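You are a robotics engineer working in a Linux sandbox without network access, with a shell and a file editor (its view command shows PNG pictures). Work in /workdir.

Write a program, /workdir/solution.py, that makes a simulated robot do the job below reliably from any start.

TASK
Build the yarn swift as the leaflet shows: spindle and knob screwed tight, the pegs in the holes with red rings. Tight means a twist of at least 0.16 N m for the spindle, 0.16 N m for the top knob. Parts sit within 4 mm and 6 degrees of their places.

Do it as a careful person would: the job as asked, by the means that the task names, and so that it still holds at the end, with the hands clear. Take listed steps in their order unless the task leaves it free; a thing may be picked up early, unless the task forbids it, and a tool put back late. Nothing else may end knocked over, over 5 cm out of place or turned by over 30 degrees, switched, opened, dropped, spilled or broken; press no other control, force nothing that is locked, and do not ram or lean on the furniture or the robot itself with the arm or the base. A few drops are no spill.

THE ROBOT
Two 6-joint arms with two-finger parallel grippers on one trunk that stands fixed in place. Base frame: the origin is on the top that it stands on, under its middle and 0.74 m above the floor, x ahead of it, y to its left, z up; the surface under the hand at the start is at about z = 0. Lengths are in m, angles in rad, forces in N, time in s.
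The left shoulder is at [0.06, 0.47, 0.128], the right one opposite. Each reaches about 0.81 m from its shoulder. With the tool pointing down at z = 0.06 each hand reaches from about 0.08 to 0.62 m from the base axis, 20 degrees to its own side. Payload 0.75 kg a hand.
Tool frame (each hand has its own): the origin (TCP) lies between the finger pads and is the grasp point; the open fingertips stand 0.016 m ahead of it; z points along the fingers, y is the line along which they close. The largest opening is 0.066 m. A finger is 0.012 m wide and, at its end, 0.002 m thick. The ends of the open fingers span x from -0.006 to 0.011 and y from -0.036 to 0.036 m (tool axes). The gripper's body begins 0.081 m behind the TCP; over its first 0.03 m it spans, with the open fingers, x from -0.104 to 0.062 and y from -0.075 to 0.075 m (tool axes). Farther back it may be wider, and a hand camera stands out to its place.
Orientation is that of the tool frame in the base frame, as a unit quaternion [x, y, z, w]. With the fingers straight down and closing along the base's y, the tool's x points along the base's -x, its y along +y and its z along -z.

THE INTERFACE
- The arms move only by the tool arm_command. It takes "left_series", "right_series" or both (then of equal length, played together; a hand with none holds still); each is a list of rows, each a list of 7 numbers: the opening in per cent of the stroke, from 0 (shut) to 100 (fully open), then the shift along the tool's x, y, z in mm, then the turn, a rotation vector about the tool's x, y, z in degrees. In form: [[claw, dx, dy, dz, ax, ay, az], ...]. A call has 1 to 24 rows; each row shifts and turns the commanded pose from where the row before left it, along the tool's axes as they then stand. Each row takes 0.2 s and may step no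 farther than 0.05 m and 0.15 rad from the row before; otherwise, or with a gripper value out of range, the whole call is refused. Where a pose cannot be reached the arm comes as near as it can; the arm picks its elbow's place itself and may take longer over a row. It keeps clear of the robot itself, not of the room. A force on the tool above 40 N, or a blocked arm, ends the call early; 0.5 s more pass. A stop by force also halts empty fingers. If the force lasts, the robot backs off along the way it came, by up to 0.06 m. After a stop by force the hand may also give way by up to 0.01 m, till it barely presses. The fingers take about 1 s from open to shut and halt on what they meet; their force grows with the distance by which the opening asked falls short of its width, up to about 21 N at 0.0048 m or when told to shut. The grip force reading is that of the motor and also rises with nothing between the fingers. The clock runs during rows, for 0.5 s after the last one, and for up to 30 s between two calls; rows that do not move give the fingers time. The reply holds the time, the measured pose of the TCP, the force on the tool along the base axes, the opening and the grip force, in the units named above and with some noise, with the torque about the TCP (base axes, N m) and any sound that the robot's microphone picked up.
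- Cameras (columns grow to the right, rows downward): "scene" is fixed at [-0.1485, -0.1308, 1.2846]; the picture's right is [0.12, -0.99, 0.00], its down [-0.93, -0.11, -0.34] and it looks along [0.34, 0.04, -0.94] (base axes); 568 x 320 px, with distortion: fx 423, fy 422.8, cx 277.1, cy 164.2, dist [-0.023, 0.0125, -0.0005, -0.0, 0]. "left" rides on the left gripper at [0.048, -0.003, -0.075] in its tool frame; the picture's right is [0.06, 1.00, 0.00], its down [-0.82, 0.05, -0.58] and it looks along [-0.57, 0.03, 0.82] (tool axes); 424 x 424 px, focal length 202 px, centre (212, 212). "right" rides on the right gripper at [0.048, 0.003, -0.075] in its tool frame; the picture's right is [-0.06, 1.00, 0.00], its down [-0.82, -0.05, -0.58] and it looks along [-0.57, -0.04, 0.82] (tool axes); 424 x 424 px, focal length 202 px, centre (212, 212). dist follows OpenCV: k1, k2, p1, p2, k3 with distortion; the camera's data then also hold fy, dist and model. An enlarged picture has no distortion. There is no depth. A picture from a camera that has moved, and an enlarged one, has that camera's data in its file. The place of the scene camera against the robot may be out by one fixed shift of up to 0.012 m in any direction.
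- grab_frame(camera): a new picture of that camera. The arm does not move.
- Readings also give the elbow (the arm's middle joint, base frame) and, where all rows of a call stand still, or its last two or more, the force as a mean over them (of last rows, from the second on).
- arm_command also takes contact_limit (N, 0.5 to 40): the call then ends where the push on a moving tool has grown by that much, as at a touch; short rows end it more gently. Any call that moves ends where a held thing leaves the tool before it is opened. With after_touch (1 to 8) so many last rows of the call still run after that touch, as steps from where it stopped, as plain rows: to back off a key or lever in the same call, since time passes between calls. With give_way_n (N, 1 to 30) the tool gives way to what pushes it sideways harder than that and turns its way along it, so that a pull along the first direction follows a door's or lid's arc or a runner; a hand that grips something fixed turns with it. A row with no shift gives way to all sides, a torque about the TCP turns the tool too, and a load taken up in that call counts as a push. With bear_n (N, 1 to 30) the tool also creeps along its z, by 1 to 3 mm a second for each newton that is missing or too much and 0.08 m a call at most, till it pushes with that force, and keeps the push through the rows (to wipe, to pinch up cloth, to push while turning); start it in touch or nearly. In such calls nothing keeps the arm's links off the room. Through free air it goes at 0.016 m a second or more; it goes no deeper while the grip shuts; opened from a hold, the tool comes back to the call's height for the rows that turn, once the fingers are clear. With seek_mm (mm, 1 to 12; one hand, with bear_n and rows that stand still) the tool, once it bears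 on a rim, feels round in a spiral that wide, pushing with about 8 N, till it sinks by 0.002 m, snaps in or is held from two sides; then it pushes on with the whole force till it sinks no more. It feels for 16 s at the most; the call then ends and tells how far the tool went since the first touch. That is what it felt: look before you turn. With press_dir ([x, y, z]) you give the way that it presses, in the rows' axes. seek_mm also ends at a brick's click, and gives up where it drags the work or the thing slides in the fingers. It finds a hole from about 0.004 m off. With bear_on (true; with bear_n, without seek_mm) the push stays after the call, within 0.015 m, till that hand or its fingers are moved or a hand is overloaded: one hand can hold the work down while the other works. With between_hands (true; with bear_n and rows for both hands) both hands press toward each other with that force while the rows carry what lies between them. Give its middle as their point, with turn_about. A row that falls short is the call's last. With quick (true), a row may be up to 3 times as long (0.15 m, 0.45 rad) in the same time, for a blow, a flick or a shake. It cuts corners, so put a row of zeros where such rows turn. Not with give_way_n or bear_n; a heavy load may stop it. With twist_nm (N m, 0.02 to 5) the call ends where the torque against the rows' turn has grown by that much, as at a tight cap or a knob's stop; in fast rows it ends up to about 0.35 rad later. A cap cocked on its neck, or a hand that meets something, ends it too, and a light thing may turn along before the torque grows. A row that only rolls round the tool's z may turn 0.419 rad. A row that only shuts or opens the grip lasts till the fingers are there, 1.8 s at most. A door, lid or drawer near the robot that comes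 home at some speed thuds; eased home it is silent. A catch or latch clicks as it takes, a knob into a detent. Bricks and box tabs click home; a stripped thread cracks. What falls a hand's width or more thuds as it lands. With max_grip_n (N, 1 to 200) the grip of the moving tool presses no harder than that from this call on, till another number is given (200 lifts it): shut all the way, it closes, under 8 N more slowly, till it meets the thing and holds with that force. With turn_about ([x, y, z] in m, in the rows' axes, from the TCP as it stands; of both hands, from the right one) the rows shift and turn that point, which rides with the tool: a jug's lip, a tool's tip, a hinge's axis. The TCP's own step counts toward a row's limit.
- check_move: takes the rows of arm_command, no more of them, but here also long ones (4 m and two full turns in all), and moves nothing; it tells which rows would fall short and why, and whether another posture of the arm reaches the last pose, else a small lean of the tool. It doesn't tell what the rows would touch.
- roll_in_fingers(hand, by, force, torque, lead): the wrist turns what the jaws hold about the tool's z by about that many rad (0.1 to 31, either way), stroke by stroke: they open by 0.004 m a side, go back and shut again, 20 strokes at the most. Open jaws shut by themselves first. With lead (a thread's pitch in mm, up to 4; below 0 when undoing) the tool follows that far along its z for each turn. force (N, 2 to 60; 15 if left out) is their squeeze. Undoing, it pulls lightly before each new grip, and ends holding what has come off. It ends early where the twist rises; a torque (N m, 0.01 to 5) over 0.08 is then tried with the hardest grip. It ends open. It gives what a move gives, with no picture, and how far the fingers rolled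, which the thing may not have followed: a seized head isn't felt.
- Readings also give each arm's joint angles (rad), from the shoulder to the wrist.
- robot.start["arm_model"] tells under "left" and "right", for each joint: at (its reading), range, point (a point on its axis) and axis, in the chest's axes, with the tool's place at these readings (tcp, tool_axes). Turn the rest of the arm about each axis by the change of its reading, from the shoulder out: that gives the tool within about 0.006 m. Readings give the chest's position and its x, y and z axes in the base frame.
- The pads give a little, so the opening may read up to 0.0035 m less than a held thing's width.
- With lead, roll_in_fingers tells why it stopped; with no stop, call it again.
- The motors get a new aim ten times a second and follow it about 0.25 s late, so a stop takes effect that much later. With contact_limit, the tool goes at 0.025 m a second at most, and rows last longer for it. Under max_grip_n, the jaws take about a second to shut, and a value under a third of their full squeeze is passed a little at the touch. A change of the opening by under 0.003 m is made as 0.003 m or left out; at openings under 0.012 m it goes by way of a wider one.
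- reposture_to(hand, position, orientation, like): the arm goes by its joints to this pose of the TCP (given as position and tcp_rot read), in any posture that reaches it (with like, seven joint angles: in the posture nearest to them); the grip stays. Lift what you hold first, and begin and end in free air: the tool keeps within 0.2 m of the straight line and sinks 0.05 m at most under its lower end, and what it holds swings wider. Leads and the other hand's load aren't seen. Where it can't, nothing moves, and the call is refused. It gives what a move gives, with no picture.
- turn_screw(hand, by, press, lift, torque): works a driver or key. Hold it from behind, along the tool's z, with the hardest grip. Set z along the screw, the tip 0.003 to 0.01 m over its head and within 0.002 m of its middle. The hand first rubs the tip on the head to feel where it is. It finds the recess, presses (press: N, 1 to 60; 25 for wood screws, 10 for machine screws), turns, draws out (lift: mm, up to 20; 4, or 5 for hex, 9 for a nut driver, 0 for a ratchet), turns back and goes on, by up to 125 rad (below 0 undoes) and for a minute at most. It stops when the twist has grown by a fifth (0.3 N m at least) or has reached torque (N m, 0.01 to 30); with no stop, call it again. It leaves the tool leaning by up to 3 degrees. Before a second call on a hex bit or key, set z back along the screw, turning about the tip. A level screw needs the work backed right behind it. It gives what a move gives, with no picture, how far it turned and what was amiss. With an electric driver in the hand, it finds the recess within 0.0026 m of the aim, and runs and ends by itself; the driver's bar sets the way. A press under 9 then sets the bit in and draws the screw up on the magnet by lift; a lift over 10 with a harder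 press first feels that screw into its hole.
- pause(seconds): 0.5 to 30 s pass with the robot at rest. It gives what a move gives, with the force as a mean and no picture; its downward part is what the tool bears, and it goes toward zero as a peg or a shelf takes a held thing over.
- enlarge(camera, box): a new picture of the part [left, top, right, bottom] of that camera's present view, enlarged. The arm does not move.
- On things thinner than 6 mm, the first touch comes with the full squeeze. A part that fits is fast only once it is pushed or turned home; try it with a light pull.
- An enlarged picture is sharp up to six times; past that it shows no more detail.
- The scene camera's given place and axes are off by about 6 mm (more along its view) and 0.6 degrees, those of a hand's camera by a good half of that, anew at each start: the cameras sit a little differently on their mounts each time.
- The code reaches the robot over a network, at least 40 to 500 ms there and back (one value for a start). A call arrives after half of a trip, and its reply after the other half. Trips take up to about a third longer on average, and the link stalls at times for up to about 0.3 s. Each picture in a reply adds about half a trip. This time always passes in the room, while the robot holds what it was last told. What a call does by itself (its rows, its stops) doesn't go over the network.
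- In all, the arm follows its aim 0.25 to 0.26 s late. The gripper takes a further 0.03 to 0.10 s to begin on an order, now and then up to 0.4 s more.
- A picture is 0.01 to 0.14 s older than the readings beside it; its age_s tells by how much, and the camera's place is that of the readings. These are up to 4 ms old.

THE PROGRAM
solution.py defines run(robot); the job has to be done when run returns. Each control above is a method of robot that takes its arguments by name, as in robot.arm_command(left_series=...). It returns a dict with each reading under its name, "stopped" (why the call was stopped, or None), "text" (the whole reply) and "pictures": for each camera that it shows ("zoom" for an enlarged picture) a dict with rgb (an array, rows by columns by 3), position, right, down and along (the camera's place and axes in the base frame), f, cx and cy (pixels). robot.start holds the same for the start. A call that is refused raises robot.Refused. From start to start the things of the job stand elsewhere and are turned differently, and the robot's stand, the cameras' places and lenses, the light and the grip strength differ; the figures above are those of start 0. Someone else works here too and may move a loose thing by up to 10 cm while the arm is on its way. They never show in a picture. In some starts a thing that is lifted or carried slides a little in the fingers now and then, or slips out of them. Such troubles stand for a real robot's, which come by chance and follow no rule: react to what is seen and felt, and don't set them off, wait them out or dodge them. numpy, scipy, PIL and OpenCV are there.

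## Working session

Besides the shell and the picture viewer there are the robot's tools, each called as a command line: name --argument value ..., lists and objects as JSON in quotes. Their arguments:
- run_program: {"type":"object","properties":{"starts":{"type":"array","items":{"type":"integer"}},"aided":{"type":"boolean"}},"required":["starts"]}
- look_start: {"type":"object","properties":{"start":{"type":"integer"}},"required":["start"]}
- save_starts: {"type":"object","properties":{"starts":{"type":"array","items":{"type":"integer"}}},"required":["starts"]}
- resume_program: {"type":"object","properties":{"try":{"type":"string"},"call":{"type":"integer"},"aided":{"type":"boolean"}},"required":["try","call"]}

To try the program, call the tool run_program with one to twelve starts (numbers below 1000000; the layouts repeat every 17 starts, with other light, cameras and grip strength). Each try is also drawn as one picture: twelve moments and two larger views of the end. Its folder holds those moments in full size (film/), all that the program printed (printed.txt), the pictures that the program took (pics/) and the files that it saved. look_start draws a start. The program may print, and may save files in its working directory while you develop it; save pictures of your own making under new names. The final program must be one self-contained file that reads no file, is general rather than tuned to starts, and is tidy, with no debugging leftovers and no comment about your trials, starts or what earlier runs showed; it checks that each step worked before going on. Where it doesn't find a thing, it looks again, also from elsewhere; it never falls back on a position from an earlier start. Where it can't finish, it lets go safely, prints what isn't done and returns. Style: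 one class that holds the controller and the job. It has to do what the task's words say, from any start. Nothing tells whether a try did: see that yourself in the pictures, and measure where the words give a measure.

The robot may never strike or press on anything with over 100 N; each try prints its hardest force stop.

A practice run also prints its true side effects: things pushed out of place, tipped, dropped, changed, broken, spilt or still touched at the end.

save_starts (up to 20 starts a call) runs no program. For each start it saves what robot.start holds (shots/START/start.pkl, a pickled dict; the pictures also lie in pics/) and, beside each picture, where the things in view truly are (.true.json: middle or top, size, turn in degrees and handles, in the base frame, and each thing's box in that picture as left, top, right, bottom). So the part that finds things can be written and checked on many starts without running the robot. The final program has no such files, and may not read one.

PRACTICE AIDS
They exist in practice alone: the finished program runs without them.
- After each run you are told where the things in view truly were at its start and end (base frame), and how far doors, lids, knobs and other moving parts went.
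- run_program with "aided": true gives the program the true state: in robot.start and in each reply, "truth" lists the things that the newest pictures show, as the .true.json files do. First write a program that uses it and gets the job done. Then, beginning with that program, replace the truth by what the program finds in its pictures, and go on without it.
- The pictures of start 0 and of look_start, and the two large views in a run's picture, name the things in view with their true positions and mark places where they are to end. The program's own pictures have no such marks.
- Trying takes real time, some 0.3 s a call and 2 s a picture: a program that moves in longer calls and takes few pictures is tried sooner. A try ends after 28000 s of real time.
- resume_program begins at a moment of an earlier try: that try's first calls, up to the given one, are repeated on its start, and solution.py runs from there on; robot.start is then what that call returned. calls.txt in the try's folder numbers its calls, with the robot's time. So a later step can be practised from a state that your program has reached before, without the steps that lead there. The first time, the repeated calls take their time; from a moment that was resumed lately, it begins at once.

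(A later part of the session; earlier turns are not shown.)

```bash
cd /workdir && ls && wc -l src/*.py && cat src/h_job.py
```

```text
dev
pics
runs
shots
solution.py
src
start0
tools
view
   188 src/a_geometry.py
   181 src/b_shapes.py
    51 src/c_vision.py
    98 src/c_x.py
   230 src/c_y.py
   429 src/d_motion.py
   157 src/e_find.py
   224 src/f_plan.py
   127 src/g_handle.py
   465 src/h_job.py
    61 src/i_run.py
  2211 total

    # ---- the swift

    def move_swift(self, pose):
        for thing in self.swift:
            thing.pose = pose @ thing.place

    def built(self, thing):
        return any(thing is other for other in self.swift)

    def build_in(self, thing, place):
        thing.place = place
        self.swift.append(thing)
        self.move_swift(self.foot.pose)

    def fit_swift(self, pictures, places):
        """Fit the whole swift from the first of these places that suits; its arms may have turned. Returns how well."""
        shape, yaw, best = joined(self.swift), yaw_of(self.foot.pose), (None, 0.0)
        turning = [thing for thing in self.swift if thing.name in ARMS]
        spread = (4 * MM, 4 * MM, 2 * MM, 0.002, 0.002, 0.05 * bool(turning))
        for place, turns in itertools.product(places, [[0], range(-90, 90, 3)][:1 + bool(turning)]):
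            pose = max((shift(*place[:2], 0) @ turn("z", yaw + angle * DEG) for angle in turns), key=lambda pose: sum(
                colour_share(pictures, thing.shape, pose @ thing.place, ()) for thing in turning))
            best = max(best, best_fit(pictures, shape, [pose], spread, (5, 10), frame=pose), key=lambda item: item[1])
            if best[1] > CLEAR:
                break
        self.note("swift", round(best[1], 2), best[0] is not None and step_of(invert(self.foot.pose) @ best[0])[[0, 1, 2, 5]] / (MM, MM, MM, DEG))
        if best[1] > FAIR:
            self.move_swift(best[0])
        return best[1] > FAIR

    def swift_places(self, grid):
        """Where the votes suggest the swift's foot or the middle of its pale arm."""
        taken = self.blocks_of(self.swift) + robot_blocks() + self.furniture
        poses = candidates(grid, "foot", taken, RESTS["foot"])[:3]
        if self.built(self.parts["pale arm"]):
            poses += candidates(grid, "pale arm", taken, [SEATS["pale arm"].place])[:3]
        return [pose[:3, 3] for pose in poses]

    def locate_swift(self):
        """Measure where the swift stands and how it is turned, and see that the newest part is still on."""
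        for attempt in range(4):
            pictures, centre = self.close_ups(self.foot), self.foot.pose[:3, 3]
            if self.fit_swift(pictures, [centre]):
                last = self.swift[-1]
                if last is not self.foot and not last.tight and grade(pictures, last.shape, last.pose, self.blocks_of([last]))[1] < DIM:
                    self.check(last)
                return
            if attempt > 0:
                pictures += self.views_of(centre + 0.04 * UP, 0.3, [None], 4, self.swift) if attempt == 1 else self.survey()
            self.fit_swift(best_views(pictures, self.foot.shape, self.foot.pose, (), 6),
                           self.swift_places(self.count_votes(pictures, centre, 0.35)))
        raise Trouble("the swift can't be made out")

    def check(self, thing):
        """Look closely at a part of the swift, and strike it off if it isn't in its place."""
        pictures = self.close_ups(thing)
        pose, score = grade(pictures, thing.shape, thing.pose, self.blocks_of([thing]), 2)
        miss = carry(pose, thing.shape.middle) - carry(thing.pose, thing.shape.middle)
        self.note("check", thing.name, round(score, 2), miss / MM, round(tilt_of(pose) / DEG, 1))
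        if score < DIM or np.linalg.norm(miss) > 8 * MM or miss[2] > 3.5 * MM:
            self.swift = [other for other in self.swift if other is not thing]
            raise Trouble(f"the {thing.name} is not in its place")

    def drag(self, group, suits):
        """Drag the group of things, with the fingertips on the first, to a place that suits. Returns whether there is one."""
        plan = self.best_drag(group, suits)
        if not plan:
            return False
        hand, tool, way = plan
        self.note("drag", group[0].name, hand, way / MM)
        if self.held[hand]:
            self.relay(self.held[hand], self.picks(self.held[hand]))
            return True
        self.park(OTHER[hand])
        self.set_gap(hand, 0)
        self.travel(hand, joints_for(hand, shift(*STANDOFF * UP) @ tool))
        self.land(hand, shift(0, 0, 30 * MM) @ tool, FINGERTIP, UP, 2 * MM)
        self.slide(hand, -27 * MM * UP, contact_limit=8)
        while self.push(hand) < 7:
            if (self.tool(hand) - tool)[2, 3] < -10 * MM or self.slide(hand, -2 * MM * UP):
                raise Trouble(f"the {hand} fingers missed the {group[0].name}")
        start, moved = self.tool(hand), np.zeros(3)
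        for _ in range(3):
            if np.linalg.norm(way - moved) > 5 * MM and np.linalg.norm(self.state[f"{hand}_force"][:2]) < 22:
                self.slide(hand, way - moved, 4 * MM, contact_limit=25)
                moved = (self.tool(hand) - start)[:3, 3] * (1, 1, 0)
                self.note("  dragged", moved / MM, self.state[f"{hand}_force"])
        for thing in group:
            thing.pose = shift(*moved) @ thing.pose
        self.relax(hand)
        self.slide(hand, STANDOFF * UP)
        return True

    def free_screws(self):
        """Drag the swift, if need be, to where its screws can be turned."""
        for _ in range(4):
            if not self.can_screw(4 * MM) and self.drag(self.swift, lambda: self.can_screw(12 * MM)):
                self.locate_swift()

    def clear_picks(self, thing):
        """The ways to take the thing, once it is dragged into the open or what is in the way is moved."""
        def in_the_open():
            return self.grasps(thing, thing.pose)

        for _ in range(4):
            if not self.holder(thing):
                self.measure(thing)
            picks = self.picks(thing)
            if picks:
                return picks
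            if thing.rack or not self.drag([thing], in_the_open):
                skin = carry(thing.pose, thing.shape.skin)
                loose = [(distances(other.shape.blocks(other.pose), skin).min(), other) for other in self.parts.values()
                         if self.known(other) and other is not thing and not self.built(other)]
                gap, other = min(loose, key=lambda item: item[0], default=(1, None))
                if gap < 0.04:
                    self.set_aside(other, [column(shift(*point[:2], 0), 0.04, (0, 0.03)) for point in skin[::4]])
                elif self.drag(self.swift, in_the_open):
                    self.locate_swift()
                else:
                    break
        raise Trouble(f"there is no room to take the {thing.name}")

    def set_aside(self, thing, keep_off):
        self.measure(thing)
        self.relay(thing, self.picks(thing), None, keep_off)

    def fetch(self, thing, place):
        """Get the thing into a hand that can bring it to its place on the foot. Returns that hand's grasp."""
        for _ in range(6):
            picks, puts = self.clear_picks(thing), self.puts(thing, self.foot.pose @ place)
            if not puts:
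                self.drag(self.swift, lambda: self.puts(thing, self.foot.pose @ place))
                raise Trouble(f"the place of the {thing.name} was out of reach")
            way = self.best_way(thing, picks, puts)
            if not way:
                self.relay(thing, picks, puts)
            elif self.holder(thing) == way.put.hand:
                return way.put
            else:
                self.note("way", thing.name, way.pick.hand, way.put.hand, round(way.cost, 1))
                self.carry_along(thing, way)
        raise Trouble(f"the {thing.name} could not be fetched")

    def relay(self, thing, picks, puts=None, keep_off=()):
        """Lay the thing on a free spot, if possible one from where one of the puts can follow."""
        options = []
        for spot in itertools.islice(self.free_spots(thing, keep_off), 40 if picks else 0):
            there = self.grasps(thing, spot)
            way = self.best_way(thing, picks, there)
            if way:
                onward = self.best_way(thing, there, puts) if puts else way
                options.append((way.cost + (onward.cost if onward else 50), spot, way))
                if sum(cost < 50 for cost, _, _ in options) > 3:
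                    break
        if not options:
            raise Trouble(f"there is no free spot for the {thing.name}")
        _, spot, way = min(options, key=lambda option: option[0])
        self.note("relay", thing.name, spot[:3, 3], way.pick.hand, way.put.hand)
        self.carry_along(thing, way)
        self.put_down(way.put.hand, spot @ way.put.spin)

    def sight(self, hand, host, place):
        """Hover beside the held thing's place on the host things and measure both. Returns that place's pose."""
        thing = self.held[hand]
        seat = SEATS[thing.name]
        over = shift(0, 0, seat.depth + HOVER) @ host[0].pose @ place @ invert(thing.in_tool)
        asides = [(-12, 0), (-6, 0), (0, 0)] if thing.shape.round else [(0, side * y) for y in (34, 26, 16, 0) for side in (1, -1)]
        goals = [self.within_range(hand, shift(*(over[:3, :2] @ aside) * (MM, MM, 0)) @ over) for aside in asides]
        room = self.room_test(hand)
        self.travel(hand, next((q for q in goals if q is not None and room(q) > 4 * MM), goals[-1]))
        entry = carry(host[0].pose @ place, seat.nose + seat.depth * UP)
        pictures = [self.photograph(hand, (entry + carry(thing.pose, seat.nose)) / 2, 0.035),
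                    self.photograph(hand, entry - 0.03 * UP, 0.1)]
        self.inspect(hand)
        shape, blocks = joined(host), self.blocks_of(host)
        guesses = [host[0].pose @ turn("y", tilt) for tilt in ROCKING[:1 if host[0] is self.foot else None]]
        pose, quality = best_fit(pictures, shape, guesses, (4 * MM, 4 * MM, 2 * MM, 0.005, 0.005, 0.03), (2, 4, 7), blocks, shift(*entry))
        self.note("sight", round(quality, 2), (carry(pose @ place, seat.nose + seat.depth * UP) - entry) / MM,
                  step_of(pose @ invert(host[0].pose))[3:] / DEG)
        if quality < DIM:
            raise Trouble("the swift is no longer where it was")
        if host[0] is self.foot:
            self.move_swift(pose)
        return pose @ place

    def aim_at(self, hand, pose, within=0.7 * MM):
        """Bring the held thing to rest at pose."""
        thing = self.held[hand]
        self.land(hand, pose @ invert(thing.in_tool), carry(thing.in_tool, SEATS[thing.name].nose), UP, within)

    def wiggle(self, hand, pose, radius, petals):
        """Move the held thing round pose: in a circle, or in petals that pass through its middle."""
        centre = pose @ invert(self.held[hand].in_tool)
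        angles = np.linspace(0, 2 * np.pi, 24) if petals else np.arange(14) * np.pi / 6
        spots = radius * np.cos(petals / 2 * angles) * np.exp(1j * (angles + self.random.uniform(0, 2 * np.pi)))
        self.trace(hand, [shift(spot.real, spot.imag, 0) @ centre for spot in spots])

    def work_down(self, hand, pose, goal, wiggles):
        """Lower the held thing to less than goal above pose, feeling round where it catches. Returns its height."""
        thing = self.held[hand]
        high = self.lower(hand, pose[2, 3])
        self.note("lower", high / MM, goal / MM, (thing.pose - pose)[:2, 3] / MM, self.state[f"{hand}_force"])
        for radius, petals in wiggles:
            if high > goal:
                level = (forward(hand, self.aim[hand]) @ thing.in_tool - pose)[2, 3] + (self.push(hand) - 5) * 0.4 * MM
                self.wiggle(hand, shift(0, 0, level) @ pose, radius, petals)
                high = self.lower(hand, pose[2, 3])
                self.note("wiggle", radius / MM, high / MM, (thing.pose - pose)[:2, 3] / MM, self.state[f"{hand}_force"])
        return high

    def slip_on(self, hand, pose):
        """Slide the held thing down the spindle to pose."""
        thing = self.held[hand]
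        self.aim_at(hand, shift(0, 0, SEATS[thing.name].depth + 2.5 * MM) @ pose)
        if self.work_down(hand, pose, 2.5 * MM, WIGGLES) > 2.5 * MM:
            raise Trouble(f"the {thing.name} does not go into its place")

    def start_screw(self, hand, pose):
        """Give the held screw its first turn in the thread at pose. Returns how high it then stands."""
        thing, roll = self.held[hand], self.joints(hand)[5]
        aside = (pose @ invert(thing.in_tool))[:3, 1] * (9 * MM, 9 * MM, 0)
        self.aim_at(hand, shift(*aside + (SEATS[thing.name].depth + 5 * MM) * UP) @ pose, 2 * MM)
        rim = self.lower(hand, pose[2, 3])
        self.note("rim", rim / MM, (thing.pose - pose)[:2, 3] / MM)
        self.slide(hand, 15 * MM * UP)
        self.aim_at(hand, shift(0, 0, rim + 2.5 * MM) @ pose)
        high = self.work_down(hand, pose, rim - 1.3 * MM, WIGGLES[:2])
        if high > rim - 1.3 * MM:
            raise Trouble(f"the {thing.name} does not find its thread")
        self.stroke(hand)
        self.note("first stroke", (high - thing.pose[2, 3] + pose[2, 3]) / MM)
        if thing.pose[2, 3] - pose[2, 3] > high - 0.4 * MM:
            self.twist(hand, roll - self.joints(hand)[5], RUNNING_PRESS)
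            raise Trouble(f"the thread of the {thing.name} does not catch")
        return thing.pose[2, 3] - pose[2, 3]

    def watch_peg(self, hand, arm, place, pose):
        """Measure the held peg and its place on the arm, which dips and swings under the least push. Returns that place."""
        peg, hole = self.held[hand], carry(pose, 16 * MM * UP)
        picture = self.photograph(hand, hole, 0.055)
        guesses = [pose @ invert(place) @ turn("z", swing * DEG) @ turn("y", np.sign(place[0, 3]) * dip * DEG)
                   for swing in (0, -1, 1, -2, 2, -3, 3, -4, 4, -5, 5) for dip in (0, 1.5, 3, 4.5)]
        seen, quality = best_fit([picture], arm.shape, guesses, (MM, MM, 4 * MM, 0.02, 0.02, 0.01), (2,), self.blocks_of([arm]), shift(*hole))
        peg.pose, score = fit([picture], peg.shape, picture.tool @ peg.in_tool, (0.3 * MM, 0.3 * MM, MM, 0.02, 0.02, 1e-4), 2 * MM,
                              frame=picture.tool)
        peg.in_tool = invert(picture.tool) @ peg.pose
        self.note("peg", round(quality, 2), round(score, 2), (seen @ place - pose)[:3, 3] / MM, (peg.pose - seen @ place)[:3, 3] / MM)
        if min(quality, score) < DIM:
            raise Trouble("the peg and its hole can't be made out")
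        return (seen @ place)[:3, 3]

    def set_peg(self, hand, arm, place):
        peg = self.held[hand]
        for _ in range(5):
            pose = self.sight(hand, [arm], place)
            self.aim_at(hand, shift(0, 0, 19 * MM) @ pose)
            for height, most in ((9 * MM, 12.5 * MM), (-2.5 * MM, 3 * MM)):
                self.slide(hand, ((pose - peg.pose)[2, 3] + height) * UP, 3 * MM)
                hole = self.watch_peg(hand, arm, place, pose)
                for radius in (1.2 * MM, 2 * MM):
                    if peg.pose[2, 3] - hole[2] > most:
                        self.wiggle(hand, shift(*hole[:2] - pose[:2, 3], height) @ pose, radius, 4)
                        hole = self.watch_peg(hand, arm, place, pose)
                if peg.pose[2, 3] - hole[2] > most:
                    break
            else:
                return
            self.slide(hand, ((pose - peg.pose)[2, 3] + 35 * MM) * UP)
        raise Trouble("the peg does not go into its hole")

    def sits_at(self, thing, place):
        """Whether the thing turns out to be at its place on the foot already."""
        def miss():
            return carry(thing.pose, thing.shape.middle) - carry(self.foot.pose @ place, thing.shape.middle)

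        if self.holder(thing) or not self.known(thing) or np.linalg.norm(miss()) > 0.03:
            return False
        self.measure(thing)
        return np.linalg.norm(miss()[:2]) < 3 * MM and abs(miss()[2]) < 3 * MM + 4 * MM * (thing.name in SCREWS) \
            and tilt_of(thing.pose) < 6 * DEG and (thing.shape.round or abs((self.foot.pose @ place)[:3, 0] @ thing.pose[:3, 1]) < 0.1)

    def mount_part(self, thing, place, arm=None):
        """Fetch the thing and put it at place on the foot, a peg into the arm."""
        if self.sits_at(thing, place):
            return self.build_in(thing, shift(0, 0, (thing.pose - self.foot.pose @ place)[2, 3] * (thing.name in SCREWS)) @ place)
        put = self.fetch(thing, place)
        hand = put.hand
        self.park(OTHER[hand])
        if arm:
            self.set_peg(hand, arm, invert(arm.place) @ place @ put.spin)
        elif thing.name in SCREWS:
            place = shift(0, 0, self.start_screw(hand, self.sight(hand, self.swift, place @ put.spin))) @ place
        else:
            self.slip_on(hand, self.sight(hand, self.swift, place @ put.spin))
        self.back_off(hand, put.gap)
        self.build_in(thing, place)

    # ---- screwing

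    def twist(self, hand, angle, press, **options):
        """Turn the held thing clockwise about its own axis, pressing it straight down with about this force."""
        thing = self.held[hand]
        give = (self.state[f"{hand}_force"] - press * UP) * GIVE
        start = shift(*give) @ forward(hand, self.aim[hand] + self.lead[hand])
        centre = shift(*carry(start, carry(thing.in_tool, thing.shape.middle) * (1, 0, 1)))
        angles = np.linspace(0, angle, 2 + int(abs(angle) / 0.13))[1:]
        path = [joints_for(hand, centre @ shift(0, 0, -PITCH * part / (2 * np.pi)) @ turn("z", -part) @ invert(centre) @ start)
                for part in angles]
        self.aim[hand], self.lead[hand] = path[-1], np.zeros(6)
        return self.follow(hand, path, **options)

    def stroke(self, hand):
        """Turn the held thing as far as the wrist goes. Returns whether it is tight."""
        drags = self.drags[hand]
        while (left := STROKE / 2 - self.joints(hand)[5]) > 0.1:
            stop = self.twist(hand, min(left, 1.8), RUNNING_PRESS, twist_nm=0.11)
            self.note("stroke", stop and stop[:60], round(self.joints(hand)[5], 2), self.torque(hand), self.tool(hand)[:3, 3] / MM,
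                      self.state[f"{hand}_force"], self.gap(hand) / MM)
            if not stop and self.torque(hand) < np.median(drags) + 0.09:
                drags.append(self.torque(hand))
            elif self.tighten(hand, np.median(drags)):
                return True
        return False

    def tighten(self, hand, drag):
        """Turn by small steps, pressing so that the foot stays put. Returns whether the torque beyond drag got tight."""
        torques = [0.0]
        for index in range(24):
            self.twist(hand, 2 * DEG * (index > 0), min(14 + index, 24))
            torques.append(self.torque(hand) - drag)
            self.note("  inch", round(torques[-1], 2), self.state[f"{hand}_force"], self.tool(hand)[:3, 3] / MM, self.joints(hand)[5] / DEG)
            if min(torques[-2:]) > TIGHT:
                return True
            if self.joints(hand)[5] > 2.88 or index > 4 and max(torques[-4:]) < 0.06:
                break
        return False

    def screw_home(self, thing):
        """Turn the thing that stands in its thread till it is tight."""
        self.free_screws()
        grip = GRIPS[thing.name][0]
        options = [self.best_grasp(hand, thing, thing.pose, grip, 0.01, True) for hand in SIDES]
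        if not any(options):
            raise Trouble(f"the {thing.name} is out of reach")
        best = min(filter(None, options), key=lambda option: option.cost)
        hand, home = best.hand, SEATS[thing.name].place
        self.park(OTHER[hand])
        self.grasp(thing, best, best.spin)
        for _ in range(14):
            before = self.tool(hand)
            thing.tight = self.stroke(hand)
            thing.place = shift(0, 0, (self.tool(hand) - before)[2, 3]) @ thing.place
            self.note("height", (thing.place - home)[2, 3] / MM)
            if thing.tight:
                break
            self.regrip(hand, grip)
        self.back_off(hand, grip.width + OPENING)
        if not thing.tight:
            raise Trouble(f"the {thing.name} does not get tight")
        thing.place = home
        self.move_swift(self.foot.pose)

    def regrip(self, hand, grip):
        """Open the fingers, roll the wrist back and take the thing in its thread anew."""
        thing = self.held[hand]
        x, y, _ = carry(self.tool(hand), thing.in_tool[:3, 3] * (1, 0, 1))
        self.move_swift(shift(x, y, self.foot.pose[2, 3]) @ turn("z", yaw_of(self.foot.pose)))
        self.relax(hand)
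        self.held[hand] = None
        self.set_gap(hand, FULL_GAP)
        back = -STROKE / 2 - self.joints(hand)[5]
        self.aim[hand][5] += back
        self.play(hand, [self.command[hand] @ turn("z", angle) for angle in np.linspace(0, back, 16)[1:]])
        picture = self.photograph(hand, carry(thing.pose, thing.shape.middle), 0.04)
        pose, quality = best_fit([picture], thing.shape, [thing.pose], (5 * MM, 5 * MM, 0.5 * MM, 0.003, 0.003, 1e-4), (3, 8))
        self.note("regrip", round(quality, 2), (pose - thing.pose)[:3, 3] / MM)
        if quality < FAIR:
            raise Trouble(f"the {thing.name} has left its place")
        pose = shift(*pose[:3, 3]) @ turn("z", yaw_of(self.tool(hand)) - yaw_of(grip.tool))
        self.trace(hand, [shift(0, 0, height * MM) @ pose @ grip.tool for height in (3, 6, 6, 4, 2, 1, 0)])
        if np.linalg.norm((self.tool(hand) - pose @ grip.tool)[:2, 3]) > 1.8 * MM:
            self.land(hand, shift(0, 0, 2 * MM) @ pose @ grip.tool)
        self.advance(hand, pose @ grip.tool)
        self.close_on(hand, thing, pose, grip)

    # ---- the steps

    def prepare(self):
        """Calibrate the arms and find what is on the table."""
        self.first_survey = pictures = self.survey()
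        self.furniture = (leaflets(self.calibrate(pictures)) or FIRST_GUESS[1:]) + UNSEEN
        for hand in SIDES:
            self.table[hand] = table_tone([picture for picture in pictures if picture.hand == hand])
        for picture in pictures:
            picture.table = self.table[picture.hand]
        self.take_stock(pictures)
        if not self.known(self.foot):
            self.search(self.foot)
        for thing in [*self.racks, *(self.parts[name] for name in ARMS)]:
            if not self.known(thing):
                with contextlib.suppress(Trouble):
                    self.search(thing)
        spots = TABLE[0] + np.moveaxis(np.indices(self.bare.shape), 0, -1) * CELL
        self.bare += np.linalg.norm(spots - self.foot.pose[:2, 3], axis=2) < 0.085  # nothing else lies under the foot
        self.swift = [self.foot]

    def add_part(self, thing):
        self.free_screws()
        if thing.name == "pale arm":
            for arm in (self.parts["dark arm"], thing):
                if not self.holder(arm):
                    self.measure(arm)
            self.move_swift(shift(*self.foot.pose[:3, 3]) @ turn("z", self.cross_yaw()))
        self.mount_part(thing, SEATS[thing.name].place)

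    def marked_hole(self, arm, side):
        """The place on the foot of a peg in the red-ringed hole at one end of the arm."""
        point = carry(arm.pose, [side * 0.15, 0, 18 * MM])
        holes = [at for at in PEG_HOLES if at * side > 0]
        for count in (1, 3):
            for picture in self.views_of(point, 0.18, [0.06], count, self.swift):
                pose, quality = best_fit([picture], arm.shape, [arm.pose @ turn("y", tilt) for tilt in ROCKING],
                                         (3 * MM, 3 * MM, MM, 0.005, 0.005, 0.02), (3, 6), frame=shift(*point))
                tones = [sample(picture.tone, project(picture, carry(pose, ring_points([at, 0, 18 * MM], 7 * MM, 24)[0]))[0])
                         for at in holes]
                redness = np.array([np.median(tone[:, 0] - tone[:, 1]) for tone in tones])
                self.note("rings", arm.name, side, round(quality, 2), redness)
                if redness.max() > np.median(redness) + 0.2:
                    return arm.place @ shift(holes[redness.argmax()], 0, 0) @ SEATS["peg"].place
        raise Trouble(f"no red ring is seen at an end of the {arm.name}")

    def add_peg(self, arm, side):
        for name, end in itertools.product(ARMS, (-1, 1)):
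            if (name, end) not in self.holes:
                self.holes[name, end] = self.marked_hole(self.parts[name], end)
        place = self.holes[arm.name, side]
        loose = [peg for peg in self.pegs if not self.built(peg)]
        peg = min(loose, key=lambda peg: (not self.holder(peg), peg.place is not place, not peg.rack,
                                          self.effort(peg, self.foot.pose @ place)))
        self.mount_part(peg, place, arm)

    def look_over(self):
        """See that the pegs stand in their places, and take the hands away."""
        for peg in self.pegs:
            self.check(peg)
        for hand in SIDES:
            self.park(hand)
        self.finished = True

    def steps_left(self):
        """What is still to do, in the leaflet's order: (words, method, arguments)."""
        steps = [] if self.swift else [("finding the parts", self.prepare, ())]
        for name in ("spindle", "washer", "pale arm", "dark arm", "knob"):
            thing = self.parts[name]
            if not self.built(thing):
                steps.append((f"putting on the {name}", self.add_part, (thing,)))
            if name in SCREWS and not thing.tight:
                steps.append((f"tightening the {name}", self.screw_home, (thing,)))
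        for name, side in itertools.product(ARMS, (-1, 1)):
            end = (SEATS[name].place @ shift(side, 0, 0))[:2, 3]
            if not any(self.built(peg) and peg.place[:2, 3] @ end > 0.1 for peg in self.pegs):
                steps.append((f"setting a peg in the {name}", self.add_peg, (self.parts[name], side)))
        return steps + [("the last look", self.look_over, ())] * (not self.finished)
```

```bash
cd /workdir && cat src/e_find.py src/i_run.py src/c_y*.py
```

```text
    # ---- finding things

    def blocks_of(self, without):
        return [item for thing in self.things if not any(thing is other for other in without)
                for item in thing.shape.blocks(thing.pose)]

    def count_votes(self, pictures, centre=None, radius=0.0):
        """The colour votes for the whole table or round centre; notes where the table is bare."""
        first, last = np.zeros(2, int), np.array(self.bare.shape)
        if centre is not None:
            first, last = (np.clip((centre[:2] + side * radius - TABLE[0]) / CELL, 0, last).astype(int) for side in (-1, 1))
        grid = vote(pictures, TABLE[0] + first * CELL, last - first)
        self.bare[first[0]:last[0], first[1]:last[1]] += grid.votes[:, :, 0, COLOURS.index("table")]
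        return grid

    def is_bare(self, points):
        cells = np.clip(np.rint((points[..., :2] - TABLE[0]) / CELL).astype(int), 0, np.array(self.bare.shape) - 1)
        return self.bare[cells[..., 0], cells[..., 1]] > 0.8

    def odd_places(self, thing, grid):
        """Where a thing that has fallen might lie: on the swift, or on or against something else."""
        seat, others = SEATS[thing.name], self.blocks_of([thing]) + robot_blocks() + self.furniture
        places = [shift(0, 0, high) @ self.foot.pose @ seat.place for high in (0, seat.depth) if thing.name != "peg"]
        return places + [pose for pose in candidates(grid, thing.name, others, ODD_RESTS[thing.name])
                         if distances(others, carry(pose, thing.shape.skin)).min() < 8 * MM][:20]

    def doubt(self, thing, pose):
        """How far the table looked like the small thing at pose from the start, when that was seen elsewhere."""
        middle = carry(pose, thing.shape.middle)
        sightings = [place for other in [*self.pegs, thing] if other.name == thing.name for place in other.sightings]
        if thing.shape.size > 0.06 or not sightings or np.linalg.norm(sightings - middle, axis=1).min() < 0.02:
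            return 0.0
        views = best_views(self.first_survey, thing.shape, pose, ())
        return 1.5 * max(grade(views, thing.shape, pose, ())[1] - 0.2, 0)

    def detect(self, thing, pictures, grid=None, guesses=(), least=FAIR):
        """Look for the thing at the guessed poses or where the votes suggest it. Sets its pose if it is there."""
        hiding = self.blocks_of([thing]) + robot_blocks()
        if grid:
            guesses = candidates(grid, thing.name, hiding + self.furniture, RESTS[thing.name])[:16]
        pose, score = find(pictures, thing.name, guesses, hiding, lambda pose: self.doubt(thing, pose) if grid else 0)
        if grid and self.swift and thing.name in ODD_RESTS and score < CLEAR:
            odd = find(pictures, thing.name, self.odd_places(thing, grid), hiding, lambda pose: self.doubt(thing, pose))
            pose, score = odd if odd[1] > score + 0.04 else (pose, score)
        self.note("detect", thing.name, round(score, 2), pose is not None and describe(thing.shape, pose))
        thing.hint = pose
        if score < least:
            return False
        thing.pose = upright_spin(thing.shape, pose)
        thing.sightings += [] if grid else [carry(pose, thing.shape.middle)]
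        if not self.known(thing):
            self.things.append(thing)
        return True

    def forget(self, thing):
        self.things = [other for other in self.things if other is not thing]

    def stock(self, rack, pictures):
        """Note the pegs that stand in the rack."""
        for peg in self.pegs:
            if peg.rack is rack:
                self.forget(peg)
                peg.rack = None
        for side in (-1, 1):
            peg = next((peg for peg in self.pegs if not self.known(peg)), None)
            if peg and self.detect(peg, pictures, guesses=[rack.pose @ shift(side * 50 * MM, 0, 8 * MM)], least=0.25):
                peg.rack = rack

    def known(self, thing):
        return any(thing is other for other in self.things)

    def take_stock(self, pictures, wanted=()):
        """Find in pictures of the whole table whatever is not known yet; pegs outside the racks only if wanted."""
        grid = self.count_votes(pictures)
        for thing in [self.foot, *(self.parts[name] for name in ARMS), *self.racks, *self.parts.values(), *wanted]:
            if not self.known(thing) and self.detect(thing, pictures, grid) and thing.name == "rack":
                self.stock(thing, pictures)

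    def lookers(self, point):
        """The hands in the order in which they should look at point: empty ones first, then the nearer one."""
        return sorted(SIDES, key=lambda hand: (bool(self.held[hand]), np.linalg.norm(shoulder(hand) - point)))

    def views_of(self, point, distance, radii, count, without=()):
        """Pictures from several directions, enlarged to each of the radii (None: whole) round point."""
        sights, pictures = [], []
        for hand in self.lookers(point):
            if not sights:
                self.park(OTHER[hand])
                self.set_gap(hand, 0 if self.held[hand] else FULL_GAP)
                while len(sights) < count and (sight := self.go_to_view(hand, point, distance, without, sights)) is not None:
                    sights.append(sight)
                    pictures += [self.photograph(hand, point if radius else None, radius) for radius in radii]
        return pictures

    def close_ups(self, thing):
        point, size = carry(thing.pose, thing.shape.middle), thing.shape.size
        if thing is self.foot:
            point, size = point + 0.035 * UP, max(0.09, *(other.shape.size for other in self.swift))
        radii = [size + 0.015] + [0.05] * int(size > 0.1)
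        return self.views_of(point, 0.16 + 0.3 * size, radii, 2, [thing, *self.swift])

    def look_round(self, thing, points):
        """Look for the thing round the points."""
        pictures = [picture for point in points
                    for picture in self.views_of(point * (1, 1, 0) + 0.02 * UP, 0.24, [None], 4 // len(points), self.things)]
        return self.detect(thing, pictures, self.count_votes(pictures, np.mean(points, 0), 0.2 + thing.shape.size))

    def search(self, thing):
        """Find a thing that isn't where it was: round that place, all over the table, then under the loose arms."""
        self.note("search", thing.name)
        self.forget(thing)
        if thing.rack:
            rack, thing.rack = thing.rack, None
            self.measure(rack)
            raise Trouble("a peg is not where it was in its rack")
        if thing.pose is not None and self.look_round(thing, [carry(thing.pose, thing.shape.middle)]):
            return
        if self.surveys < SURVEYS_AT_MOST:
            self.take_stock(self.survey(), [thing])
        if not self.known(thing) and thing.hint is not None:
            self.look_round(thing, [carry(thing.hint, thing.shape.middle)])
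        for arm in (self.parts["dark arm"], self.parts["pale arm"]):
            if not self.known(thing) and thing.name == "washer" and self.known(arm):
                place = arm.pose
                self.set_aside(arm, [block(place, (-0.23, 0.23), (-0.04, 0.04), (-0.03, 0.03))])
                self.look_round(thing, carry(place, [[-0.11, 0, 0], [0.11, 0, 0]]))
        if not self.known(thing):
            raise Trouble(f"the {thing.name} is nowhere to be seen")

    def measure(self, thing):
        """Measure from close by how the thing lies, searching for it if it has gone."""
        missed = []
        for _ in range(4):
            if not self.known(thing):
                self.search(thing)
            pictures, blocks = self.close_ups(thing), self.blocks_of([thing])
            guesses = other_rests(thing) + [fit(pictures, thing.shape, thing.pose, (0.02, 0.02, MM, 0.001, 0.001, 0.1), 12 * MM)[0]]
            if thing.name in ARMS:
                guesses = [how_arm_lies(pictures, thing.shape, guesses, blocks)]
            elif thing.name in ODD_RESTS and missed:
                guesses = any_rests(pictures, thing, blocks) + guesses
            if self.detect(thing, pictures, guesses=guesses, least=CLOSE_UP_GRADES.get(thing.name, 0.45)):
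                if thing.name == "washer":  # both faces are alike
                    thing.pose = min(thing.pose, rolled(thing, np.pi), key=lambda pose: min(
                        [grasp.cost for grasp in self.grasps(thing, pose)] + [99 - pose[2, 2]]))
                elif thing.name == "rack":
                    self.stock(thing, self.views_of(thing.pose[:3, 3] + 0.06 * UP, 0.22, [0.1], 2, [thing, *self.pegs]))
                elif thing.shape.round and not thing.rack:
                    thing.pose = upright_spin(thing.shape, right_way_up(pictures, thing, blocks))
                return
            middle = carry(thing.pose, thing.shape.middle)
            if thing.shape.size < 0.06 and sum(np.linalg.norm(middle - other) < 0.012 for other in missed) > bool(thing.sightings):
                self.furniture += thing.shape.blocks(thing.pose)  # something else that only looks like it
            missed.append(middle)
            self.forget(thing)
        raise Trouble(f"the {thing.name} could not be measured")

    def recover(self):
        """Bring both hands into free air after a step that went wrong."""
        for hand in sorted(SIDES, key=lambda hand: bool(self.held[hand])):
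            thing, room = self.held[hand], self.room_test(hand)
            if thing and not self.built(thing):
                for _ in range(4):
                    now, above = (room(joints_for(hand, shift(*up * UP) @ self.tool(hand))) for up in (0, 20 * MM))
                    if now < 14 * MM and above > now - 3 * MM:
                        self.relax(hand)
                        self.slide(hand, 20 * MM * UP)
            elif room(self.joints(hand)) < 12 * MM:
                self.back_off(hand, max(self.gap(hand) + OPENING * bool(thing), self.claw[hand] / 100 * FULL_GAP))

    def empty_hands(self):
        for thing in list(self.held.values()):
            if thing and not self.built(thing):
                self.relay(thing, self.picks(thing))

    def build(self):
        """Take the steps in turn, each again if it goes wrong. Returns those that are not done."""
        failures = []
        for _ in range(STEPS_AT_MOST):
            steps = self.steps_left()
            if not steps or failures.count(steps[0][0]) >= ATTEMPTS:
                break
            words, method, arguments = steps[0]
            try:
                if self.swift:
                    self.locate_swift()
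                if failures.count(words) in (3, 6):
                    self.empty_hands()
                method(*arguments)
                failures, self.mishaps = [other for other in failures if other != words], []
            except Exception as trouble:
                print(f"While {words}: {trouble}")
                self.note("TROUBLE", trouble)
                failures.append(words)
                self.mishaps += [self.journey] if self.journey else []
                with contextlib.suppress(Trouble, self.robot.Refused):
                    self.recover()
        return [words for words, _, _ in self.steps_left()]

    def let_go(self):
        """Put down what the hands still hold and take them away."""
        with contextlib.suppress(Trouble, self.robot.Refused):
            self.empty_hands()
        for hand in SIDES:
            with contextlib.suppress(Trouble, self.robot.Refused):
                if self.held[hand]:
                    self.lower(hand, 0.0)
                    self.back_off(hand, FULL_GAP)
                self.park(hand)


def run(robot):
    builder = SwiftBuilder(robot)
    left = builder.build()
    if left:
        builder.let_go()
    print("Not done: " + "; ".join(left) if left else "The swift is built.")


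COLOURS = ("unknown", "table", "white", "pale", "brown", "red")
DIM, FAIR, CLEAR, PLAIN = 0.25, 0.36, 0.56, 0.7  # grades for how well a part is seen
CLOSE_UP_GRADES = {"rack": FAIR, "spindle": FAIR}
CELL = 4 * MM
LEVELS = np.array([4, 9, 15, 21, 27, 38, 48, 62, 78, 96]) * MM


def table_tone(pictures):
    """The table's colour in the pictures of one camera."""
    spots = np.array(list(itertools.product(np.linspace(0.1, 0.45, 15), np.linspace(-0.55, 0.3, 30), [0])))
    tones = [sample(item.tone, project(item, spots[in_view(item, spots)])[0]) for item in pictures
             if in_view(item, spots).any()]
    tones = np.vstack(tones)
    redness = tones[:, 0] - tones[:, 1]
    return np.median(tones[redness < np.quantile(redness, 0.2) + 0.06], 0)


def colours(tone, table):
    """For each pixel its index in COLOURS."""
    tone = np.log(np.exp(tone) - 21) - np.log(np.exp(table) - 21)
    light, red, blue = tone[..., 1], tone[..., 0] - tone[..., 1], tone[..., 2] - tone[..., 1]
    rules = {"red": red > 0.65, "brown": (red > 0.25) & (blue + 1.5 * red > 0.4 + 0.15 * np.maximum(light + 0.4, 0)),
             "pale": (red > 0.2) & (blue < -0.03),
             "unknown": light < np.where(red < 0.06, -1.1, -0.55), "table": red < 0.07}
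    return np.select(list(rules.values()), [COLOURS.index(name) for name in rules], COLOURS.index("white"))


def vote(pictures, low, counts):
    """For a grid of points over the table: how often the pictures show each colour there."""
    axes = [start + CELL * np.arange(count) for start, count in zip(low, counts)] + [LEVELS]
    points = np.stack(np.meshgrid(*axes, indexing="ij"), -1)
    votes = np.zeros((points.size // 3, len(COLOURS)), np.float32)
    for picture in pictures:
        places, depth = project(picture, points.reshape(-1, 3))
        seen = np.flatnonzero((np.abs(places - len(picture.rgb) / 2).max(1) < len(picture.rgb) / 2 - 1) & (depth < 0.7))
        across, down = np.rint(places[seen]).astype(int).T
        votes[seen, colours(picture.tone, picture.table)[down, across]] += np.minimum(1, (0.3 / depth[seen])**2)
    return Record(low=np.array(low), votes=votes.reshape(points.shape[:3] + (-1,)))


def template(shape, rest):
    """Points inside the resting part and points close round it."""
    corners = carry(rest, shape.skin)
    spots = [np.arange(a - 10 * MM, b + 10 * MM, 2 * MM) for a, b in zip(corners.min(0)[:2], corners.max(0)[:2])]
    points = np.stack(np.meshgrid(*spots, LEVELS, indexing="ij"), -1)
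    solid = shape.inside(carry(invert(rest), points)).astype(np.uint8)
    near, far = (cv2.dilate(solid, cv2.getStructuringElement(cv2.MORPH_ELLIPSE, (size, size))) for size in (5, 9))
    chosen = (points[solid > 0], points[far > near])
    return [item[np.random.default_rng(0).permutation(len(item))[:120]] for item in chosen]


def candidates(grid, name, taken, rests):
    """Poses outside the blocks taken where the votes look like the part in one of these rests, the best first."""
    shape, votes = SHAPES[name], grid.votes
    own, table = votes[..., COLOURS.index(shape.colour)], votes[..., COLOURS.index("table")]
    solid = votes[..., 2:].sum(-1)
    share = own / (own + table + 0.3 * (solid - own) + 0.3)
    body = 0.7 * share + 0.3 * solid / (solid + table + 0.3)

    def look_up(volume, points, cells, yaws):
        spun = (points[:, 0] + 1j * points[:, 1]) * np.exp(1j * yaws)[..., None] / CELL
        x, y = (np.clip(np.rint(part).astype(np.int32) + cells[..., k, None], 0, volume.shape[k] - 1)
                for k, part in enumerate((spun.real, spun.imag)))
        return volume[x, y, LEVELS.searchsorted(points[:, 2])]

    found = []
    for rank, rest in enumerate(rests):
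        inner, outer = template(shape, rest)
        core = np.median(inner, 0) if shape.round else carry(rest, shape.middle)
        inner, outer = (points - core * (1, 1, 0) for points in (inner, outer))
        seeds = np.argwhere(share[:, :, np.abs(LEVELS - core[2]).argmin()] > 0.3).astype(np.int32)
        seeds = seeds[distances(taken, np.c_[grid.low + seeds * CELL, np.full(len(seeds), core[2])]) > 3 * MM]
        period = 2 * np.pi if shape.round else np.pi
        yaws = np.arange(0, period, min(0.2, 7 * MM / shape.size))[:1 if shape.round and abs(rest[2, 2]) > 0.99 else None]
        rough = np.array([look_up(body, inner[:16], seeds, yaw).mean(1) - 0.5 * look_up(share, outer[:8], seeds, yaw).mean(1)
                          for yaw in yaws])
        turns, places = np.unravel_index(np.argsort(-rough, None)[:4000], rough.shape)
        cells, yaws = seeds[places], yaws[turns]
        round_it = np.sort(look_up(share, outer, cells, yaws), 1)
        scores = look_up(body, inner, cells, yaws).mean(1) - 0.4 * (round_it.mean(1) + round_it[:, 90:].mean(1))
        for _ in range(max(6, 12 // len(rests))):
            if len(scores) and scores.max() > 0.05:
                best = scores.argmax()
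                pose = shift(*grid.low + cells[best] * CELL, 0) @ turn("z", yaws[best]) @ shift(*-core[:2], 0) @ rest
                found.append((scores[best] - 0.15 * (rank > 0), pose))
                near = np.linalg.norm(cells - cells[best], axis=1) * CELL < 0.012 + 0.3 * shape.size
                scores[near & (np.cos((yaws - yaws[best]) * 2 * np.pi / period) > 0.85)] = 0
    return [pose for _, pose in sorted(found, key=lambda item: -item[0])]


def colour_share(pictures, shape, pose, blocks):
    """How much of the part, where it should be seen, has its colour and not the table's."""
    points = np.random.default_rng(0).uniform(shape.skin.min(0), shape.skin.max(0), (300, 3))
    points = carry(pose, points[shape.inside(points)])
    counts = np.zeros(len(COLOURS))
    for picture in pictures:
        across, down = np.rint(project(picture, points[in_view(picture, points, blocks)])[0]).astype(int).T
        counts += np.bincount(colours(picture.tone[down, across], picture.table), minlength=len(COLOURS))
    own, table = counts[COLOURS.index(shape.colour)], counts[COLOURS.index("table")]
    return own / (own + table + 0.4 * (counts[2:].sum() - own) + 1)


def halo_share(pictures, shape, pose):
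    """How much of the part's colour shows close round it."""
    points = ring_points(carry(pose, shape.middle), shape.size + 6 * MM, 40)[0]
    shown = [colours(sample(item.tone, project(item, points)[0]), item.table)[in_view(item, points, shape.blocks(pose))]
             for item in pictures]
    shown = np.concatenate([[], *shown])
    return (shown == COLOURS.index(shape.colour)).sum() / (len(shown) + 1)


def best_views(pictures, shape, pose, blocks, count=5):
    points = carry(pose, shape.skin[::1 + len(shape.skin) // 24] * 0.9 + shape.middle * 0.1)
    worth = [in_view(item, points, blocks).mean() * item.f / np.linalg.norm(points.mean(0) - item.camera[:3, 3])
             for item in pictures]
    return [pictures[index] for index in np.argsort(worth)[::-1][:count] if worth[index] > 0]


def grade(pictures, shape, pose, blocks, tries=0, sway=0.03):
    """Fit a resting part from pose and from places close by. Returns its pose and how well it shows (0 to 1)."""
    random = np.random.default_rng(0)
    spread = [0.01, 0.01, 0.003, sway, sway, 0.1]
    best, quality = fit(pictures, shape, pose, spread, blocks=blocks)
    for _ in range(tries):
        step = best[:3, :3] @ (random.normal(size=3) * (2 * MM + 0.025 * np.ptp(shape.skin, axis=0)))
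        other = fit(pictures, shape, shift(*step * (1, 1, 0.3)) @ best, spread, blocks=blocks)
        if other[1] > quality + 0.02:
            best, quality = other
    if shape.colour in ("white", "red"):
        quality *= 1 - halo_share(pictures, shape, best)
    return best, quality * colour_share(pictures, shape, best, blocks)


def find(pictures, name, guesses, blocks, doubt):
    """The pose, near one of the guessed ones, in which the pictures show the part best, and its grade less doubt(pose)."""
    shape, best = SHAPES[name], (None, 0.0)
    for index, pose in enumerate(guesses):
        views = best_views(pictures, shape, pose, blocks)
        pose, score = grade(views, shape, pose, blocks)
        if score > best[1] - 0.1 and 0.15 < score < CLEAR:
            pose, score = grade(views, shape, pose, blocks, 4, 0.1)
        if score > best[1] + 0.04 and (score := score - doubt(pose)) > best[1] + 0.04:
            best = pose, score
        if best[1] > max(CLEAR - 0.01 * index, 0.45):
            break
    return best


def leaflets(points):
    """Blocks for the tall flat things among the points, reaching away from the robot."""
    points = points[(points[:, 2] > 0.035) & (points[:, 2] < 0.45) & (points[:, 0] > 0.2) & (points[:, 0] < 0.85)]
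    random, blocks = np.random.default_rng(0), []
    while len(points) > 40 and len(blocks) < 3:
        a, b, c = points[random.integers(len(points), size=(3, 600))]
        normals = unit(np.cross(b - a, c - a))
        close = (np.abs(points @ normals.T - (a * normals).sum(1)) < 3 * MM) * (np.abs(normals[:, 2]) < 0.85)
        close = close[:, (close.sum(0) * (np.abs(normals).sum(1) > 0.5)).argmax()]
        if close.sum() < 40:
            break
        middle = np.median(points[close], 0)
        normal = np.linalg.svd(points[close] - points[close].mean(0), full_matrices=False)[2][2]
        normal *= np.sign(normal[:2] @ -middle[:2])
        side = unit(np.cross(UP, normal))
        frame = shift(*points[close].mean(0))
        frame[:3, :3] = np.transpose([side, np.cross(normal, side), normal])
        low, high = np.quantile(carry(invert(frame), points[close]), (0.004, 0.996), axis=0)
        blocks.append(block(frame, (low[0] - 0.04, high[0] + 0.04), (-0.5, high[1] + 0.04), (-0.2, 0.003)))
        points = points[distances(blocks, points) > 0.015]
    return blocks


def describe(shape, pose):
    return np.r_[carry(pose, shape.middle) / MM, yaw_of(pose) / DEG, tilt_of(pose) / DEG].round(1)


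def upright_spin(shape, pose):
    """The same pose of a round part, spun so that its y axis is level."""
    return pose @ turn("z", np.arctan2(pose[2, 1], pose[2, 0])) if shape.round and abs(pose[2, 2]) < 0.95 else pose


def rolled(thing, angle):
    middle = shift(*thing.shape.middle)
    return thing.pose @ middle @ turn("x", angle) @ invert(middle)


def other_rests(thing):
    """The thing's pose, and the other ways in which it could rest at the same place."""
    shape, pose = thing.shape, thing.pose
    lying = shape.round and abs(pose[2, 2]) < 0.7
    yaw = np.arctan2(pose[0, 2], -pose[1, 2]) if lying else yaw_of(pose)
    place = shift(*carry(pose, shape.middle)[:2], FOOT_TOP * (carry(pose, shape.skin)[:, 2].min() > 0.028)) @ turn("z", yaw)
    if thing.name in ARMS and abs(pose[2, 0]) > 0.03:
        return [rolled(thing, angle * DEG) for angle in range(0, 360, 30)]
    return [pose] + [place @ rest for rest in RESTS[thing.name] if lying or not shape.round or abs(rest[2, 2]) > 0.7]


def any_rests(pictures, thing, blocks):
    """Of all the ways in which a round thing could rest or lean at its place, those that the pictures show best."""
    place = shift(*carry(thing.pose, thing.shape.middle)[:2], 0)
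    poses = [place @ turn("z", yaw * DEG) @ rest for rest in RESTS[thing.name] + ODD_RESTS[thing.name]
             for yaw in range(0, 360 if abs(rest[2, 2]) < 0.99 else 1, 30)]
    fits = [fit(pictures, thing.shape, pose, (0.01, 0.01, 0.003, 0.15, 0.15, 0.3), 6 * MM, blocks) for pose in poses]
    return [pose for pose, _ in sorted(fits, key=lambda item: -item[1])[:4]]


def notch_evidence(pictures, shape, pose, blocks):
    """How many of the edge points round an arm's notch the pictures confirm, less those that they don't."""
    total = 0.0
    for picture in pictures:
        points, tangents = outline(picture, shape, pose, blocks)
        near = np.abs(points[:, 0]) < 17 * MM
        if near.any():
            places, depth, normals = drawn(picture, pose, points[near], tangents[near])
            total += (nearest_edges(picture, places, normals, np.maximum(0.5 * MM * picture.f / depth, 0.8))[1] - 0.35).sum()
    return total / max(len(pictures), 1)


def how_arm_lies(pictures, shape, poses, blocks):
    """The pose, about one of the poses, in which the pictures show an arm and its notch best."""
    guesses = [shift(*side * MM * unit(np.cross(UP, pose[:3, 0]))) @ pose for pose in poses for side in (0, -7, 7)]
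    fits = [fit(pictures, shape, pose, (0.01, 0.01, 0.003, 0.03, 0.03, 0.1), 6 * MM, blocks) for pose in guesses]
    return max(fits, key=lambda item: item[1] + 0.01 * notch_evidence(pictures, shape, item[0], blocks))[0]


def right_way_up(pictures, thing, blocks):
    """The thing's pose or that pose turned over, whichever the pictures show better."""
    graded = [grade(pictures, thing.shape, pose, blocks, 2) for pose in (thing.pose, rolled(thing, np.pi))]
    return max(graded, key=lambda item: item[1] + 0.02 * item[0][2, 2])[0]
```

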